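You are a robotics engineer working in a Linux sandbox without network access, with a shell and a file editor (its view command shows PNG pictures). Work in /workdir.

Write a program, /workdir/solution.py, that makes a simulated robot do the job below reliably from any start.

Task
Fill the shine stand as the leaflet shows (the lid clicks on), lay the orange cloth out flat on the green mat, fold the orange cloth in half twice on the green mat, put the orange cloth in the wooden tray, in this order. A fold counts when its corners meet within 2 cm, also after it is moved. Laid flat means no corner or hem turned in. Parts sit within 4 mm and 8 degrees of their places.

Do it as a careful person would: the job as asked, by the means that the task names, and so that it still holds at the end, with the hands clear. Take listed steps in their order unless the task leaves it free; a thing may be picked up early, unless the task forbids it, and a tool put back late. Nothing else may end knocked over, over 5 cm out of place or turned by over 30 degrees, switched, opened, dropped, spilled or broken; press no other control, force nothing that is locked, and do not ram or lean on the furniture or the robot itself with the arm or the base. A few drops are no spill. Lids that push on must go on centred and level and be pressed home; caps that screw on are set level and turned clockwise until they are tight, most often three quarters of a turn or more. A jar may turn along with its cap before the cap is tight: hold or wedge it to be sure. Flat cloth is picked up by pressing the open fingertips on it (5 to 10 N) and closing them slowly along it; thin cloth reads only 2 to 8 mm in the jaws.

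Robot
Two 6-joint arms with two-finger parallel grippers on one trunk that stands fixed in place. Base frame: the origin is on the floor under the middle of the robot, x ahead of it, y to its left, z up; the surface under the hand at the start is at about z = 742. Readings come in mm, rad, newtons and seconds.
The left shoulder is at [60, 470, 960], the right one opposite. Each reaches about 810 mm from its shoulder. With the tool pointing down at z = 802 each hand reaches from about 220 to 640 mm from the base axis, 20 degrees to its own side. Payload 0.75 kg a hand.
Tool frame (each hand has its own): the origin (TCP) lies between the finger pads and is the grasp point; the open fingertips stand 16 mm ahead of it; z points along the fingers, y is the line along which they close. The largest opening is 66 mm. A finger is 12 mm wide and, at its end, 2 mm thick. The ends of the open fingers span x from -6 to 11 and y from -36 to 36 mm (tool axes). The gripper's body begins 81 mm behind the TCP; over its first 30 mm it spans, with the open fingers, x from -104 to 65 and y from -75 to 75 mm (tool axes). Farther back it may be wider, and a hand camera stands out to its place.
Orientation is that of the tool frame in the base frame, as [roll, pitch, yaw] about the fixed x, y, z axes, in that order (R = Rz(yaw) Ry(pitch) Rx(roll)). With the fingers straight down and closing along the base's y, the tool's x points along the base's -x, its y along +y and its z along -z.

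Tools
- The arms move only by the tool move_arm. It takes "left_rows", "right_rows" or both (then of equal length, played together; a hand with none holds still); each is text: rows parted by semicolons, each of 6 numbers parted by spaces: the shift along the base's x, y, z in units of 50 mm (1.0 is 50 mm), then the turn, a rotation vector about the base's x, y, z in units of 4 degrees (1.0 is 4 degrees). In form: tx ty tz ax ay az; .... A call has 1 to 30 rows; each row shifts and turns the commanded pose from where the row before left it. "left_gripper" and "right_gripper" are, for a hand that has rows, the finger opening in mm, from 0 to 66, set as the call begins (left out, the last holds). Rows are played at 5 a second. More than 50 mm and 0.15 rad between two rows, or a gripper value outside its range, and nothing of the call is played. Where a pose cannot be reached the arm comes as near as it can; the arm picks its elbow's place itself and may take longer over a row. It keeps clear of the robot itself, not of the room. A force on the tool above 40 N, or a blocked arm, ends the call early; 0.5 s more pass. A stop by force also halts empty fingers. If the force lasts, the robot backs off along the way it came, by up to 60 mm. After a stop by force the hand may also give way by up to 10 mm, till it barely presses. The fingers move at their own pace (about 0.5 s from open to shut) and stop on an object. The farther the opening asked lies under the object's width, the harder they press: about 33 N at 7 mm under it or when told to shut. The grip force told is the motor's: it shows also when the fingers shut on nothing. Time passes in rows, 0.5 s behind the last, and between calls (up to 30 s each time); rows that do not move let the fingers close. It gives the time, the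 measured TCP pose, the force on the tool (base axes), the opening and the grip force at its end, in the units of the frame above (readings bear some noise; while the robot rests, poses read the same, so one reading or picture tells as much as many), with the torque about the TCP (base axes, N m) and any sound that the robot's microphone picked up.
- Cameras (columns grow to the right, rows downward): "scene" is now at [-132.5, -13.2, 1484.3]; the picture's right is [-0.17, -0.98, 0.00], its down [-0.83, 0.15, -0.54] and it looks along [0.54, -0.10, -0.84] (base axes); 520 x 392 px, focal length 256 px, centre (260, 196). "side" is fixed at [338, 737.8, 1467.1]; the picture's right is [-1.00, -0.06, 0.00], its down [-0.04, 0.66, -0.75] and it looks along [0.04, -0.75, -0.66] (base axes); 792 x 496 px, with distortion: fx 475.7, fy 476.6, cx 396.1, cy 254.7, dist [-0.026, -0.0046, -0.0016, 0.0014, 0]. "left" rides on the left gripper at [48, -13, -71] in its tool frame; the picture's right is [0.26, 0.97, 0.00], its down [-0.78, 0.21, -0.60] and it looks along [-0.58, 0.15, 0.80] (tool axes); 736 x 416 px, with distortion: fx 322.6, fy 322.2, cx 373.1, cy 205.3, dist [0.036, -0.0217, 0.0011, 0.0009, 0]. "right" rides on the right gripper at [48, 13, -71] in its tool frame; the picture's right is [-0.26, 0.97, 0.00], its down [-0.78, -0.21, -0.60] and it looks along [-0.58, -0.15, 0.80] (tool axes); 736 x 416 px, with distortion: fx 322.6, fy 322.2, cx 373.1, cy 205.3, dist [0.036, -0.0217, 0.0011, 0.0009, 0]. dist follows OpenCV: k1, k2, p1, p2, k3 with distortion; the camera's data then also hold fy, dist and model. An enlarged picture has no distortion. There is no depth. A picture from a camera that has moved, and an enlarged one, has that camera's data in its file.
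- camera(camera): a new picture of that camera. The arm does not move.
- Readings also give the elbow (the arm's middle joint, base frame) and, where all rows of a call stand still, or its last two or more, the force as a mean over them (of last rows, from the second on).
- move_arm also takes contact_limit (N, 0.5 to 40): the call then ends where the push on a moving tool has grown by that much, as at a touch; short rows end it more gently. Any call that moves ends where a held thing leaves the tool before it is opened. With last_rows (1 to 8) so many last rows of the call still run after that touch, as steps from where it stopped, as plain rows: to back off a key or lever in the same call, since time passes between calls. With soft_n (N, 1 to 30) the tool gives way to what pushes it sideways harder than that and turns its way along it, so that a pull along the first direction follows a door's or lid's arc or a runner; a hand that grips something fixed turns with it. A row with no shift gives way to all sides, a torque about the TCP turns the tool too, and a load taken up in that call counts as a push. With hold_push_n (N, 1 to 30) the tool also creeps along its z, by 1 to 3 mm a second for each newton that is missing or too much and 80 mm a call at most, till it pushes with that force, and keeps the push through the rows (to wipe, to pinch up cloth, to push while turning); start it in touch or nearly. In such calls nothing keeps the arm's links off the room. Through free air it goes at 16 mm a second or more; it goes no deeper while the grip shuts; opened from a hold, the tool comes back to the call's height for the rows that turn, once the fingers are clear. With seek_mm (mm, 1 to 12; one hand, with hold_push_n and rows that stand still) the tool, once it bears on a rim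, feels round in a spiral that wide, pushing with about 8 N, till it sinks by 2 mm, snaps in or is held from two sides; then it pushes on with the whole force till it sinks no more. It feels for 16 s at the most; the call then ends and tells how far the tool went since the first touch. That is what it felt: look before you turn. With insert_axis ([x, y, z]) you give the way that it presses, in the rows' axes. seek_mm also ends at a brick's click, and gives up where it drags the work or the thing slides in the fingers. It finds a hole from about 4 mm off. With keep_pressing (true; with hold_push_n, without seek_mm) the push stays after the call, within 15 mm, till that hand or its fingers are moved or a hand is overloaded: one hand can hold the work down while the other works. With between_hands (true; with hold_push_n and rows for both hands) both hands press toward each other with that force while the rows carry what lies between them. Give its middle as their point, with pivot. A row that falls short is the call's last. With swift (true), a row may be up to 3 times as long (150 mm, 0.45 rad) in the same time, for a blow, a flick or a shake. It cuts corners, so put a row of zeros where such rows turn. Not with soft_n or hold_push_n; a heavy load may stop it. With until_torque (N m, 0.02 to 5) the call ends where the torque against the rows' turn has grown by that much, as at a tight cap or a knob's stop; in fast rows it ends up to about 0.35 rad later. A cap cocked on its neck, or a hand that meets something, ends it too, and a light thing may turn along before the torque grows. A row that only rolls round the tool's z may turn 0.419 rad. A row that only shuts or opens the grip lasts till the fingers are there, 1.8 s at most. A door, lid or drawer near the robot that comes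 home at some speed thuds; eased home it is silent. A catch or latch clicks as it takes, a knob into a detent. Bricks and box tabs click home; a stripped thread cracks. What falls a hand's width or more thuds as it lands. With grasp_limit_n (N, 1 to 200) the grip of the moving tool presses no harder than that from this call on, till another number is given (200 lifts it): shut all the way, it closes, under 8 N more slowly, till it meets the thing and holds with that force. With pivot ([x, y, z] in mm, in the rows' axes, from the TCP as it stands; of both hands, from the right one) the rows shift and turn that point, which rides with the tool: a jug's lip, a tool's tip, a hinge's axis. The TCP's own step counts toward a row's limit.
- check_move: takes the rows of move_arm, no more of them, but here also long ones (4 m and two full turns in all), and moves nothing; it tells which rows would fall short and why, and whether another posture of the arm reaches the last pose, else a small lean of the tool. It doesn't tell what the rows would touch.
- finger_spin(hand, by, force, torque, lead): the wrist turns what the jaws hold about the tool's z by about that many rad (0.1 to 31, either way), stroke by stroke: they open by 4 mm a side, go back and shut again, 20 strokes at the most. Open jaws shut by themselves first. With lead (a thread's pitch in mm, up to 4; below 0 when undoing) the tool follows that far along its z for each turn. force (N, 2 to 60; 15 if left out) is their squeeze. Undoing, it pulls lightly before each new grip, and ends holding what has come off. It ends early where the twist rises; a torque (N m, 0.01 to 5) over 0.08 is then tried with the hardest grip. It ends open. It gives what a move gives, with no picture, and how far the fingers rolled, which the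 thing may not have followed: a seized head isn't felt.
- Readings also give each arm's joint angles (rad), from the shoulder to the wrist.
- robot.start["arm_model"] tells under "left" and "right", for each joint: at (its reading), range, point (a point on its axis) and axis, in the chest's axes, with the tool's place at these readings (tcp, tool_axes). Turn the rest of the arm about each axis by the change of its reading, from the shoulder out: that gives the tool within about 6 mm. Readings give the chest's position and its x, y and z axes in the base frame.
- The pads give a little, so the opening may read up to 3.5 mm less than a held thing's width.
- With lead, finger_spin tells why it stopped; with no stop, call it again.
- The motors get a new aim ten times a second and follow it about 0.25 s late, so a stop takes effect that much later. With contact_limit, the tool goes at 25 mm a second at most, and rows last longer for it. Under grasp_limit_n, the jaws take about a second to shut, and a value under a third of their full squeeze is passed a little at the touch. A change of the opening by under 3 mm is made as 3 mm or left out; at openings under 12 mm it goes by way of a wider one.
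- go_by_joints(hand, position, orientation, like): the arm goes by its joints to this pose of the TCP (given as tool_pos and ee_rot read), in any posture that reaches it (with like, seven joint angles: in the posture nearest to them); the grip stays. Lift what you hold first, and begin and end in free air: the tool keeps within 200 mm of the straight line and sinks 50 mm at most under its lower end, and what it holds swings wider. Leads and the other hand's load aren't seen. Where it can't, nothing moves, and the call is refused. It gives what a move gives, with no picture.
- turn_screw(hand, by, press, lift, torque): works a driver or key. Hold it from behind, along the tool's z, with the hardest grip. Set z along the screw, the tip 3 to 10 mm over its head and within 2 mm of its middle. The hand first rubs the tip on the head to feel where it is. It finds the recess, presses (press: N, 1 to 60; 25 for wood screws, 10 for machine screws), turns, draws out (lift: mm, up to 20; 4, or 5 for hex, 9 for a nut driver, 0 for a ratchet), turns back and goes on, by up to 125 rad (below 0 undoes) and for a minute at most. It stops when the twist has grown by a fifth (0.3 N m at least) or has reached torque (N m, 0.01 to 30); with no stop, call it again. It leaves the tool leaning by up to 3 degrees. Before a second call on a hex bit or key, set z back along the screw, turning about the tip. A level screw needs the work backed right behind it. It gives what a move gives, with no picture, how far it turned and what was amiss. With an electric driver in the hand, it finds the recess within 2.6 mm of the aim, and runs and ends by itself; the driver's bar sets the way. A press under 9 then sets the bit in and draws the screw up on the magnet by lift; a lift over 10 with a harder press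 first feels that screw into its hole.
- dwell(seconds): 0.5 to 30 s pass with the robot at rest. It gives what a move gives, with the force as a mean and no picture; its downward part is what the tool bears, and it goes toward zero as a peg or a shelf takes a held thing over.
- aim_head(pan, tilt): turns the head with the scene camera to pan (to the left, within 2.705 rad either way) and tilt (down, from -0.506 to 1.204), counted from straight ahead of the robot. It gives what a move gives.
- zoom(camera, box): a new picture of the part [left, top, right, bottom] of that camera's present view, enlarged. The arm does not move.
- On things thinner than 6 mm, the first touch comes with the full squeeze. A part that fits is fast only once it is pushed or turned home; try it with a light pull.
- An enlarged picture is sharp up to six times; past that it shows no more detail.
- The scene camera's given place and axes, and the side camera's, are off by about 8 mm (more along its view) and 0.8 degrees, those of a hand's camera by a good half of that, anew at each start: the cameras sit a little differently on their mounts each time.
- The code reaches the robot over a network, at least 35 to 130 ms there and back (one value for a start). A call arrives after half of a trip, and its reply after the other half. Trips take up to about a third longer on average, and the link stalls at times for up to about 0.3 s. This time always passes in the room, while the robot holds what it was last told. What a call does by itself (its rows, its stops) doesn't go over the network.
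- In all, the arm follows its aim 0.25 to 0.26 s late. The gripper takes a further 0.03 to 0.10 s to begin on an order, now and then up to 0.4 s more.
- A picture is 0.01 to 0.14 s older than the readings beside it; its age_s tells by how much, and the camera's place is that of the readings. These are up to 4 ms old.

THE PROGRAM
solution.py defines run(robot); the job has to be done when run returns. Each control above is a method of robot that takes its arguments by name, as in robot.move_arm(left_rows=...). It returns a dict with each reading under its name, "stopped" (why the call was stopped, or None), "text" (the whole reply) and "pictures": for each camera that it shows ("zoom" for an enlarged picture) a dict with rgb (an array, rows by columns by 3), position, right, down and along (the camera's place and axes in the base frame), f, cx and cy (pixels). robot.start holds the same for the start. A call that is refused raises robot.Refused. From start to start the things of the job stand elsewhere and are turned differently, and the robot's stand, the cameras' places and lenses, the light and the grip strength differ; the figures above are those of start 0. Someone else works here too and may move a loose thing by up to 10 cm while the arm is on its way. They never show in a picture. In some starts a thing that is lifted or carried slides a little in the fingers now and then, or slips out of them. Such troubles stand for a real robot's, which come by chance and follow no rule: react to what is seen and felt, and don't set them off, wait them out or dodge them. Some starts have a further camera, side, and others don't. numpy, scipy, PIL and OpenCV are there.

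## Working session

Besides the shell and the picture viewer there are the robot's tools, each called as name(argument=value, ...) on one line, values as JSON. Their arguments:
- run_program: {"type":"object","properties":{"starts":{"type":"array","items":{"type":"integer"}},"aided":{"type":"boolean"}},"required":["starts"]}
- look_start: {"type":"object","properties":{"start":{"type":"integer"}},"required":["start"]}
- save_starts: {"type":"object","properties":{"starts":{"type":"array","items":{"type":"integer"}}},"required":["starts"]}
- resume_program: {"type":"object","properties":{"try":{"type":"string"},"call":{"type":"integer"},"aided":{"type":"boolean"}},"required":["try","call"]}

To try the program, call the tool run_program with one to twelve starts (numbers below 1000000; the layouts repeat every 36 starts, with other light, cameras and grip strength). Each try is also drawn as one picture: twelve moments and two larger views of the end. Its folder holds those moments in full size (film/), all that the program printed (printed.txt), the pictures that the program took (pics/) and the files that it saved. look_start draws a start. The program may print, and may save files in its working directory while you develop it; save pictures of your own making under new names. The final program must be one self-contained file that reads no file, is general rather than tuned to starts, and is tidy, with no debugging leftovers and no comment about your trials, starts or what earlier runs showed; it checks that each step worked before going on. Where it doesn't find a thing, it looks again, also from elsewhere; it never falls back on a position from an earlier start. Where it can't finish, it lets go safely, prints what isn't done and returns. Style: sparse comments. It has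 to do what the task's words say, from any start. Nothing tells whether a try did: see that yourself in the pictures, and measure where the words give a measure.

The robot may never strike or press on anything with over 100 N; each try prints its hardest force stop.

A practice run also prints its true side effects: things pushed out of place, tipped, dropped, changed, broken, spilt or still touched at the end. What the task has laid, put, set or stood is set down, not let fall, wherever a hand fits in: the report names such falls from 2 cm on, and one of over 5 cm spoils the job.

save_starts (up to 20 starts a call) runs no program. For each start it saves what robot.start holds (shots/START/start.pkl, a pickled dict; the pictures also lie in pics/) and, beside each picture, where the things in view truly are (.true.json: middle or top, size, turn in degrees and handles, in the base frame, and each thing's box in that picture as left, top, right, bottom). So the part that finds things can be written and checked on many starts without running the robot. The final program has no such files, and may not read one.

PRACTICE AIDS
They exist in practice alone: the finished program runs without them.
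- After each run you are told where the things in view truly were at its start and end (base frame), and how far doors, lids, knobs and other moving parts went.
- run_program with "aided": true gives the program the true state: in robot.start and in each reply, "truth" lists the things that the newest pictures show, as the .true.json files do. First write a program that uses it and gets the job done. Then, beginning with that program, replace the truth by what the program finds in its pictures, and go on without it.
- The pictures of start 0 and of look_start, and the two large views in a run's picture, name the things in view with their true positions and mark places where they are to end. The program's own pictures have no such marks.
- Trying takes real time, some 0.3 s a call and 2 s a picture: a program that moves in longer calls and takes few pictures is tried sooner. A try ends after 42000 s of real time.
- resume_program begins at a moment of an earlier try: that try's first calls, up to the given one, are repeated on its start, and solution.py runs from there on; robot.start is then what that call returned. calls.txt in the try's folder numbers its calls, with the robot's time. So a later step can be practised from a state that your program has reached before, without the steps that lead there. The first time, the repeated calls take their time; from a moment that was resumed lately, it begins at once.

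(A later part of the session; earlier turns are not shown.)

View /workdir/tmp/v.png

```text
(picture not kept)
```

```bash
cd /workdir && ls && wc -l src/*.py dev/*.py && cat src/cloth.py
```

```text
cache
dev
pics
runs
shots
solution.py
src
start0
tmp
   216 src/calib.py
    53 src/clear.py
   303 src/cloth.py
   126 src/clothvis.py
   495 src/core.py
   133 src/devlib.py
   309 src/fill.py
    44 src/pair.py
   186 src/things.py
    22 dev/a1.py
     7 dev/a2.py
    25 dev/a3.py
    24 dev/a4.py
    27 dev/a5.py
     9 dev/a6.py
    47 dev/a7.py
    20 dev/a8.py
    23 dev/a9.py
    18 dev/carve.py
     7 dev/chk.py
   257 dev/cloth_064.py
   303 dev/cloth_066.py
   192 dev/cloth_d2.py
   277 dev/cloth_flip.py
   217 dev/cloth_m2.py
    20 dev/data.py
    49 dev/dry.py
    12 dev/edge3d.py
     6 dev/fill019.py
    11 dev/fill024.py
    16 dev/full_cloth.py
    13 dev/grid.py
    31 dev/kin.py
    35 dev/lib0.py
    15 dev/mont.py
    25 dev/offcal.py
    40 dev/pair_old.py
    22 dev/reach1.py
    16 dev/survey017.py
     6 dev/t_cal.py
    17 dev/t_col.py
    34 dev/t_dim.py
    17 dev/t_dim2.py
    12 dev/t_f.py
    20 dev/t_k.py
    17 dev/t_pair.py
    13 dev/t_s.py
    12 dev/trace.py
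    25 dev/tray016.py
    87 dev/vis.py
  3911 total
from devlib import *
from calib import *
from clothvis import *
from things import *
from pair import *

# ---------------------------------------------------------------- handling the cloth

BITE, INSET = 36.0, 16.0  # how much cloth a pinch takes up, and how far from a corner it is made
HOLDING = 0.8  # least jaw reading with cloth between the fingers
SCOOP = 42.0  # the least slope at which the hand clears the mat
P = dict(dy=-12, turn=-0.3, over=5, roll1=35, k=0, second=(245, 90), o=56, deep=25, x=25, yaw=-64, roll=35, lx=32, bite=34, span=152, slack=4, px=-2, py=3, bite3=36)


class Mishap(Trouble):
    """Something that a new attempt may put right."""


def hem_frame(a, b):
    """The frame between two points, with a on its +y side."""
    return Pose(at_height((a + b) / 2, MAT_Z), rot_z(heading(a - b) - np.pi / 2))


def touching(arm, tip, yaw):
    axes = arm.easy_tool(tip + FINGERTIP[2] * UP, yaw).R
    return Pose(tip - axes @ FINGERTIP + 6 * abs(axes[2, 0]) * UP, axes)


def scooping(frame, spot, roll=0.0, opening=0.0, slope=SCOOP, yaw=0.0):
    """The hand pointing along the frame's y and down, with its lower fingertip at spot."""
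    roll, slope, yaw = np.radians([roll, slope, yaw])
    axes = frame.R @ rot_z(yaw) @ rot([-np.pi / 2 - slope, 0, 0]) @ rot_z(np.pi + roll)
    return Pose(frame.apply(spot) - axes @ (FINGERTIP - [0, opening / 2, 0]), axes)


class Hem:
    """An edge of the cloth between the two hands; the x of its frames points into the cloth."""

    def __init__(self, rig, span):
        self.rig, self.span = rig, span

    def at(self, frame, x, z, roll=0.0, wider=0.0):
        half = (self.span + wider) / 2
        return hands_at(self.rig.arms, frame, [[x, half, z], [x, -half, z]], np.radians(roll))

    def go(self, *stations, **options):
        go(self.rig, *stations, **options)

    def carry(self, frame, *places, **options):
        carry(self.rig, *(self.at(frame, *place) for place in places), **options)

    def leave(self, frame, x):
        self.go(self.at(frame, x, 70), self.at(frame, x, 150, wider=40), step=25)
        self.rig.park()


def go(rig, *stations, **options):
    if not rig.move({arm: [station[arm] for station in stations] for arm in stations[0]}, **options):
        raise Mishap("a move was cut short")


def carry(rig, *stations, **options):
    go(rig, *stations, **options)
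    if min(arm.opening for arm in stations[0]) < HOLDING:
        raise Mishap("the cloth slipped out of the fingers")


def raised(station, height):
    return {arm: pose.shifted(height * UP) for arm, pose in station.items()}


class Folding:
    def __init__(self, rig, mat):
        self.rig, self.mat = rig, mat
        self.left, self.right = rig.arms
        Rig.tc = lambda _: true_corners(self)  # DEV

    def see(self, point=None, radius=330, height=2):
        return see_cloth(self.rig, self.mat, point, radius, height)

    def press(self, shape, station, force):
        """Sets the fingertips on the cloth, unless it has been moved."""
        rig = self.rig
        go(rig, raised(station, 16))
        rig.settle(raised(station, 14), 1.5, 3)
        if shape and not shape.still_in(rig.head_view(shape.centre, 260), self.mat):
            raise Mishap("the cloth was moved")
        go(rig, station, step=5, free=False)
        go(rig, station, rows=2, push=-force * UP)

    def pinch(self, shape, station, force=7.0, sweep=0.0, lift=33):
        self.press(shape, station, force)
        station = {arm: pose.shifted(sweep) for arm, pose in station.items()}
        go(self.rig, station, rows=2, push=-force * UP, grip=0, grasp_limit_n=200)
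        try:
            carry(self.rig, raised(station, lift), step=15)
        except Mishap:
            raise Mishap("the pinch missed")
        finally: st(self.rig, 'lift', *station)  # DEV

    def spread(self, shape):
        """Lifts the cloth by its two near corners and lays it down from the far end."""
        rig, mat = self.rig, self.mat
        corners = [corner for corner in shape.corners if corner.angle < 2 and corner.bluntness < 5]
        pairs = [(a, b) for a in corners for b in corners if 230 < (b.index - a.index) % len(shape.edge) < 340]
        pair = min(pairs, key=lambda pair: pair[0].p[0] + pair[1].p[0] - pair[0].p[1] + pair[1].p[1])
        grips = {}
        for arm, corner, side in zip(rig.arms, pair, (1, -1)):
            frame = Pose(corner.p, rot_z(corner.inward + side * np.pi / 4))
            grips[arm] = hand_at(arm, frame, [BITE / 2 - 2, -side * INSET, 1.5], side)
        go(rig, raised(grips, 110), grip=BITE + 4)
        self.pinch(shape, grips)
        hem = Hem(rig, CLOTH_WIDTH - 2 * INSET - 4)
        remote = np.interp(norm((mat.p - self.left.shoulder)[:2]), [720, 790], [0, 1])
        frame = mat @ Pose([max(-222 + 17 * remote, 247 - mat.p[0]), -3, 0], rot_z(0.17 * remote))
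        start = frame @ Pose([0, 12, 0])
        aside = start.local(self.left.shoulder) - [0, hem.span / 2, 0]
        far = min(392, aside[0] + np.sqrt(790 ** 2 - aside[1] ** 2))
        hem.carry(start, (170, 200), (230, 350), (far, 346), step=30, rest=7)
        hem.go(hem.at(start, far, 329), hem.at(start, far - 60, 274), hem.at(frame, 66, 40), step=25)
        hem.carry(frame, (41, 12), step=20)
        hem.carry(frame, (BITE, 1.5), rows=2, free=False)
        hem.go(hem.at(frame, BITE, 1.5), push=-3 * UP)
        hem.go(hem.at(frame, 12, 1.5), grip=44, rows=2, push=-3 * UP)
        hem.leave(frame, 12)
        return self.see()

    def fold_once(self, shape):
        """Lifts the near hem, lays the far one down in front, and brings the near one back onto it."""
        left, right = (corner.p for corner in shape.extremes()[:2])
        frame, hem, x = hem_frame(left, right), Hem(self.rig, norm(left - right) - 2 * INSET), BITE / 2 - 2
        hem.go(hem.at(frame, x, 150, wider=60), hem.at(frame, x, 70, wider=10), grip=BITE + 4)
        self.pinch(shape, hem.at(frame, x, 1.5))
        hem.span -= 3
        hem.carry(frame, (110, 170), (130, 300), (120, 352), step=30)
        place = Pose([360, min(-60, self.mat.p[1] + 50), MAT_Z], self.mat.R)
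        hang, half = CLOTH_LENGTH - BITE, CLOTH_LENGTH / 2
        hem.carry(place, (-85, hang + 40), step=30, rest=5)
        # The hanging hem is brushed along the mat, so that it cannot tuck under.
        hem.carry(place, (-85, hang + 24), (33, hang - 25), (half + 8, hang - half + 12), step=25, rest=2)
        laid = self.see(place.p, 200)
        ends = [laid.corner_toward(place, (-1, side)).p for side in (1, -1)]
        note(self, 'lay1', laid, place, ends)  # DEV
        frame = hem_frame(*ends) @ Pose([-P['over'], P['dy'], 0], rot_z(np.radians(P['turn'])))
        hem.carry(frame, (120, 108), (79, 76, 17), (50, 44, 35), step=18)
        hem.carry(frame, (28, 16.5, 35), step=8)
        hem.go(hem.at(frame, 28, 16.5, 35), grip=44)
        hem.go({arm: arm.aim.shifted(-35 * arm.aim.R[:, 2]) for arm in self.rig.arms}, step=12)
        hem.leave(frame, 40)
        return self.see(place.apply([60, 0, 0]), 210, 4)

    def turn(self, shape):
        """Slides the folded cloth round under two fingertips till its hems lie to the right."""
        rig, mat = self.rig, self.mat
        left, right = (corner.p for corner in shape.extremes()[P['k']:][:2])
        half = np.array([148, 88, 0])
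        start = Pose(left, rot_z(heading(right - left))) @ Pose(half)
        near = 295
        goal = at_height([376, 0.5 * mat.p[1] - 80], MAT_Z) + half

        def on(part):
            axes = rot_z(start.yaw * (1 - part))
            reach = np.abs(axes) @ half
            x, y, _ = start.p + part * (goal - start.p)
            frame = Pose([max(x, near + reach[0]), min(y, mat.p[1] + 222 - reach[1]), MAT_Z], axes) if part else start
            return {arm: touching(arm, frame.apply([*spot, 3] - half), frame.yaw + np.pi / 4)
                    for arm, spot in zip(rig.arms, ((26, 95), P['second']))}

        go(rig, raised(on(0), 120), grip=0)
        self.press(shape, on(0), 6)
        go(rig, *map(on, np.linspace(0, 1, 25)[1:]), push=-6 * UP, rest=1)
        go(rig, raised(on(1), 20), raised(on(1), 120), step=20)
        rig.park()
        return self.see(goal, 230, 3)

    def dev(self, name, frame):  # DEV
        view = hand_view(self.rig, self.right); cv2.imwrite('v_%s.png' % name, view.rgb[..., ::-1]); keep(name, view, frame, true_corners(self), self.right.pose)  # DEV
        log('TR', name, I(frame.local(true_corners(self))), 'tip', I(frame.local(self.right.pose.apply(FINGERTIP))), 'lag', I(self.right.aim.twist_to(self.right.pose)[:3]), 'F', I(self.right.force), [round(a.opening, 1) for a in self.rig.arms])  # DEV

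    def pinching(self, frame, spot, tilt, roll=0.0):
        return hand_at(self.left, frame, spot, 0, *np.radians([roll, tilt]))

    def take_end(self, shape):
        """Lifts the near end by its fold, slips a finger under it and follows the edge to the corners."""
        rig, left, right = self.rig, self.left, self.right
        spine, near, far, _ = (corner.p for corner in shape.extremes())
        laid = self.place = Pose(near, rot_z(heading(far - near)))
        x = laid.local(spine)[0] + P['lx']
        y = laid.local(shape.edge_at(laid, x))[1] - P['bite']
        half, span = P['bite'] / 2 + 2, P['span']
        go(rig, {left: self.pinching(laid, [x, y + half, 120], 15)}, grip=2 * half)
        self.pinch(shape, {left: self.pinching(laid, [x, y, 2.5], 5).shifted(half * laid.R[:, 1])}, 7, -half * laid.R[:, 1], 12)
        carry(rig, {left: self.pinching(laid, [x, y - 8, 33], 22)}, {left: self.pinching(laid, [x, y - 20, 56], 42, 6)}, step=15)
        for _ in range(3):
            lifted = self.see(near + [0, 50, 0], 130, 0)
            corner = self.place = Pose(lifted.corner_toward(laid, (-0.6, -1)).p, laid.R); note(self, 'up', lifted, corner)
            top = corner.local(left.aim.apply(FINGERTIP))
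            log('TR enter left', I(top), 'was', I(corner.local(near)), round(left.opening, 1))  # DEV
            if top[1] > span - 30:
                break
            carry(rig, {left: self.pinching(corner, [top[0], span - 19, 56], 42, 6)}, step=10)
        x, y = 0.65 * (top[0] - P['lx']), top[1] - 20

        def tracing(x, y, z=8, yaw=P['yaw'], slope=40, roll=P['roll']):
            return scooping(corner, [x, y, z], roll, P['o'], slope, yaw)

        rig.jump(right, tracing(0, -20, 110, -42, 25, 0), True)
        go(rig, {right: tracing(-14, 10, 50, -60, 42, 15)}, {right: tracing(x - 18, y - 12, 22)}, grip=P['o'], step=15)
        rig.settle({right: tracing(x - 14, y, 10)}, 2, 2)
        go(rig, {right: tracing(x + 30, y, 10, slope=38)}, step=8)
        self.dev('t1', corner)  # DEV
        last = (P['x'], P['deep'], 6)
        go(rig, {left: self.pinching(corner, [top[0], span - 7, 44], 30, -5), right: tracing(38, 30, 7, -55, 36, 0)}, step=5)
        self.dev('t2', corner)  # DEV
        go(rig, {left: self.pinching(corner, [top[0], span - 5, 34], 24, -12), right: tracing(*last, 0, 40, 0)}, rows=12)
        self.dev('t3', corner)  # DEV
        carry(rig, {right: scooping(corner, last, 0, P['o'] / 2, 40)}, rows=2, grip=0, grasp_limit_n=200)
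        held = self.see(corner.p, 110, 21)
        ray = held.view.pose.p - at_height(held.corner_toward(corner, (-1, -1)).p, MAT_Z + 21)
        eye, ray = right.pose.local(held.view.pose.p), ray @ right.pose.R
        aside, _, deep = (eye - ray * eye[1] / ray[1] - FINGERTIP) * [1, 1, -1]
        true = (right.pose.local(true_corners(self))[[0, 3]] - FINGERTIP) * [1, 1, -1]  # DEV
        log('TR held', I([aside, deep]), I(true), round(right.opening, 1)); note(self, 'held', held, corner)  # DEV
        return corner, span, min(aside, 5 + 0.72 * aside), np.clip(deep, 12, 30)

    def fold_again(self, shape):
        """Lifts the near end, lays the far one down in front, and brings the near one back onto it."""
        rig, left, right = self.rig, self.left, self.right
        corner, span, aside, deep = self.take_end(shape)

        def both(frame, x, z):
            upright = np.interp(z, [15, 140], [0, 1])
            ahead = (P['lx'] - aside) * rot_y(upright * np.pi / 2)[:, 0]
            spot = ahead + [x, span - deep - P['slack'], z]
            return {left: self.pinching(frame, spot, np.interp(z, [70, 250], [18, 72]), np.interp(z, [90, 280], [-20, 35])),
                    right: scooping(frame, [x, 0, z], 10 + 8 * upright, 0, SCOOP - 31 * upright)}

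        start = Pose([370, min(corner.p[1] + 20, self.mat.p[1] - 25), MAT_Z], corner.R)
        hang, half = 300 - aside, 150
        carry(rig, both(corner @ Pose([0, 27, 0]), 45, 70), both(start, 90, 200), both(start, 80, hang + 35), step=25)
        carry(rig, both(start, -85, hang + 40), step=30, rest=5)
        keep('hang', snap(rig, 'hang', start.apply([-85, 70, 170]), 200), right.pose, true_corners(self), start); log('TR hang', I(start.local(true_corners(self))))  # DEV
        carry(rig, both(start, -85, hang + 24), both(start, 33, hang - 25), both(start, half + 8, hang - half + 12), step=25, rest=2)
        laid = self.see(start.apply([30, 30, 0]), 120, 3)
        goal = self.place = laid.square_corner(corner, (-1, -1)); note(self, 'apex', laid, goal)
        place, r = goal @ Pose([aside - P['px'], deep + P['py'], 0]), half + 2 - aside
        carry(rig, both(place, 0.55 * r, 0.78 * r), both(place, 0.27 * r, 0.52 * r),
              both(place, 0.09 * r, 0.29 * r), both(place, 3, 20), step=15)
        go(rig, {left: left.aim}, grip=30)
        go(rig, {left: left.aim.shifted(-35 * left.aim.R[:, 2])}, {left: left.aim.shifted([-20, 20, 110])}, step=12)
        rig.park(left)
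        rig.settle({right: scooping(place, [0, 0, 14], 5)}, 1.0, 3)
        go(rig, {right: scooping(place, [0, 0, 14], 5, 14)}, grip=14)
        go(rig, {right: scooping(place, [0, -deep - 16, 16], 5, 14)}, step=6)
        go(rig, {right: right.aim.shifted(90 * UP)})
        rig.park()
        return self.see(goal.apply([75, 85, 0]), 170, 6)

    def find_tray(self):
        for radius in (260, 420):
            middle = self.mat.apply([0, -350, 0])
            pose, support = TRAY.search(self.rig.head_view(middle, radius), middle, (radius, radius))
            log('tray', round(support, 2), pose and self.mat.local(pose.p))  # DEV
            if support > TRAY.enough:
                return Pose(at_height(pose.p, MAT_Z), rot_z(wrap(pose.yaw, np.pi)))
        raise Trouble("the wooden tray was not found")

    def face_tray(self, shape):
        """Slides the folded cloth round under the open fingers till its last fold faces the tray."""
        rig, right = self.rig, self.right
        tray, start = self.find_tray(), shape.box()[0]
        goal = tray @ Pose([0, 285, 0], rot_z(-np.pi / 2))

        def on(part):
            return {right: hand_at(right, start.moved(part * start.twist_to(goal)), [10, 0, 5], 1)}

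        go(rig, raised(on(0), 120), grip=60)
        self.press(shape, on(0), 7)
        go(rig, *map(on, np.linspace(0, 1, 21)[1:]), push=-7 * UP, rest=1)
        go(rig, raised(on(1), 20), raised(on(1), 120), step=20)
        rig.park()
        return self.see(goal.p, 170, 6)

    def stow(self, shape):
        """Draws the folded cloth into the tray by the middle of its last fold."""
        rig, right = self.rig, self.right
        tray, box = self.find_tray(), shape.box()[0]
        spine = Pose(shape.edge_at(box @ Pose(np.zeros(3), rot_z(np.pi)), 0), box.R)
        half = P['bite3'] / 2 + 2

        def at(frame, y, z, tilt=0.0):
            return {right: hand_at(right, frame, [0, y, z], 0, 0, np.radians(tilt))}

        go(rig, at(spine, half - 4, 120), grip=2 * half)
        self.pinch(shape, at(spine, half - 4, 3, -6), 7, half * spine.R[:, 1], 12)
        snap(rig, 's0', box.p, 150); log('TR s0', spread(true_corners(self), 2), I(spine.local(true_corners(self))), round(right.opening, 1))  # DEV
        carry(rig, at(spine, 0, 42, -15), at(tray, 150, 44, -15), at(tray, 80, 44, -15), at(tray, 0, 34, -15), step=12)
        snap(rig, 's1', tray.apply([0, 80, 0]), 150); log('TR s1', spread(true_corners(self), 2), I(tray.local(true_corners(self))))  # DEV
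        carry(rig, at(tray, -52, 20, -12), at(tray, -60, 9, -12), step=8)
        go(rig, at(tray, -72, 13, -12), grip=30)
        go(rig, at(tray, -72, 50, -5), at(tray, -60, 130), step=15)
        rig.park()
        snap(rig, 'tray', tray.p, 170); log('RESULT stow', spread(true_corners(self), 2), I(tray.local(true_corners(self))))  # DEV
```

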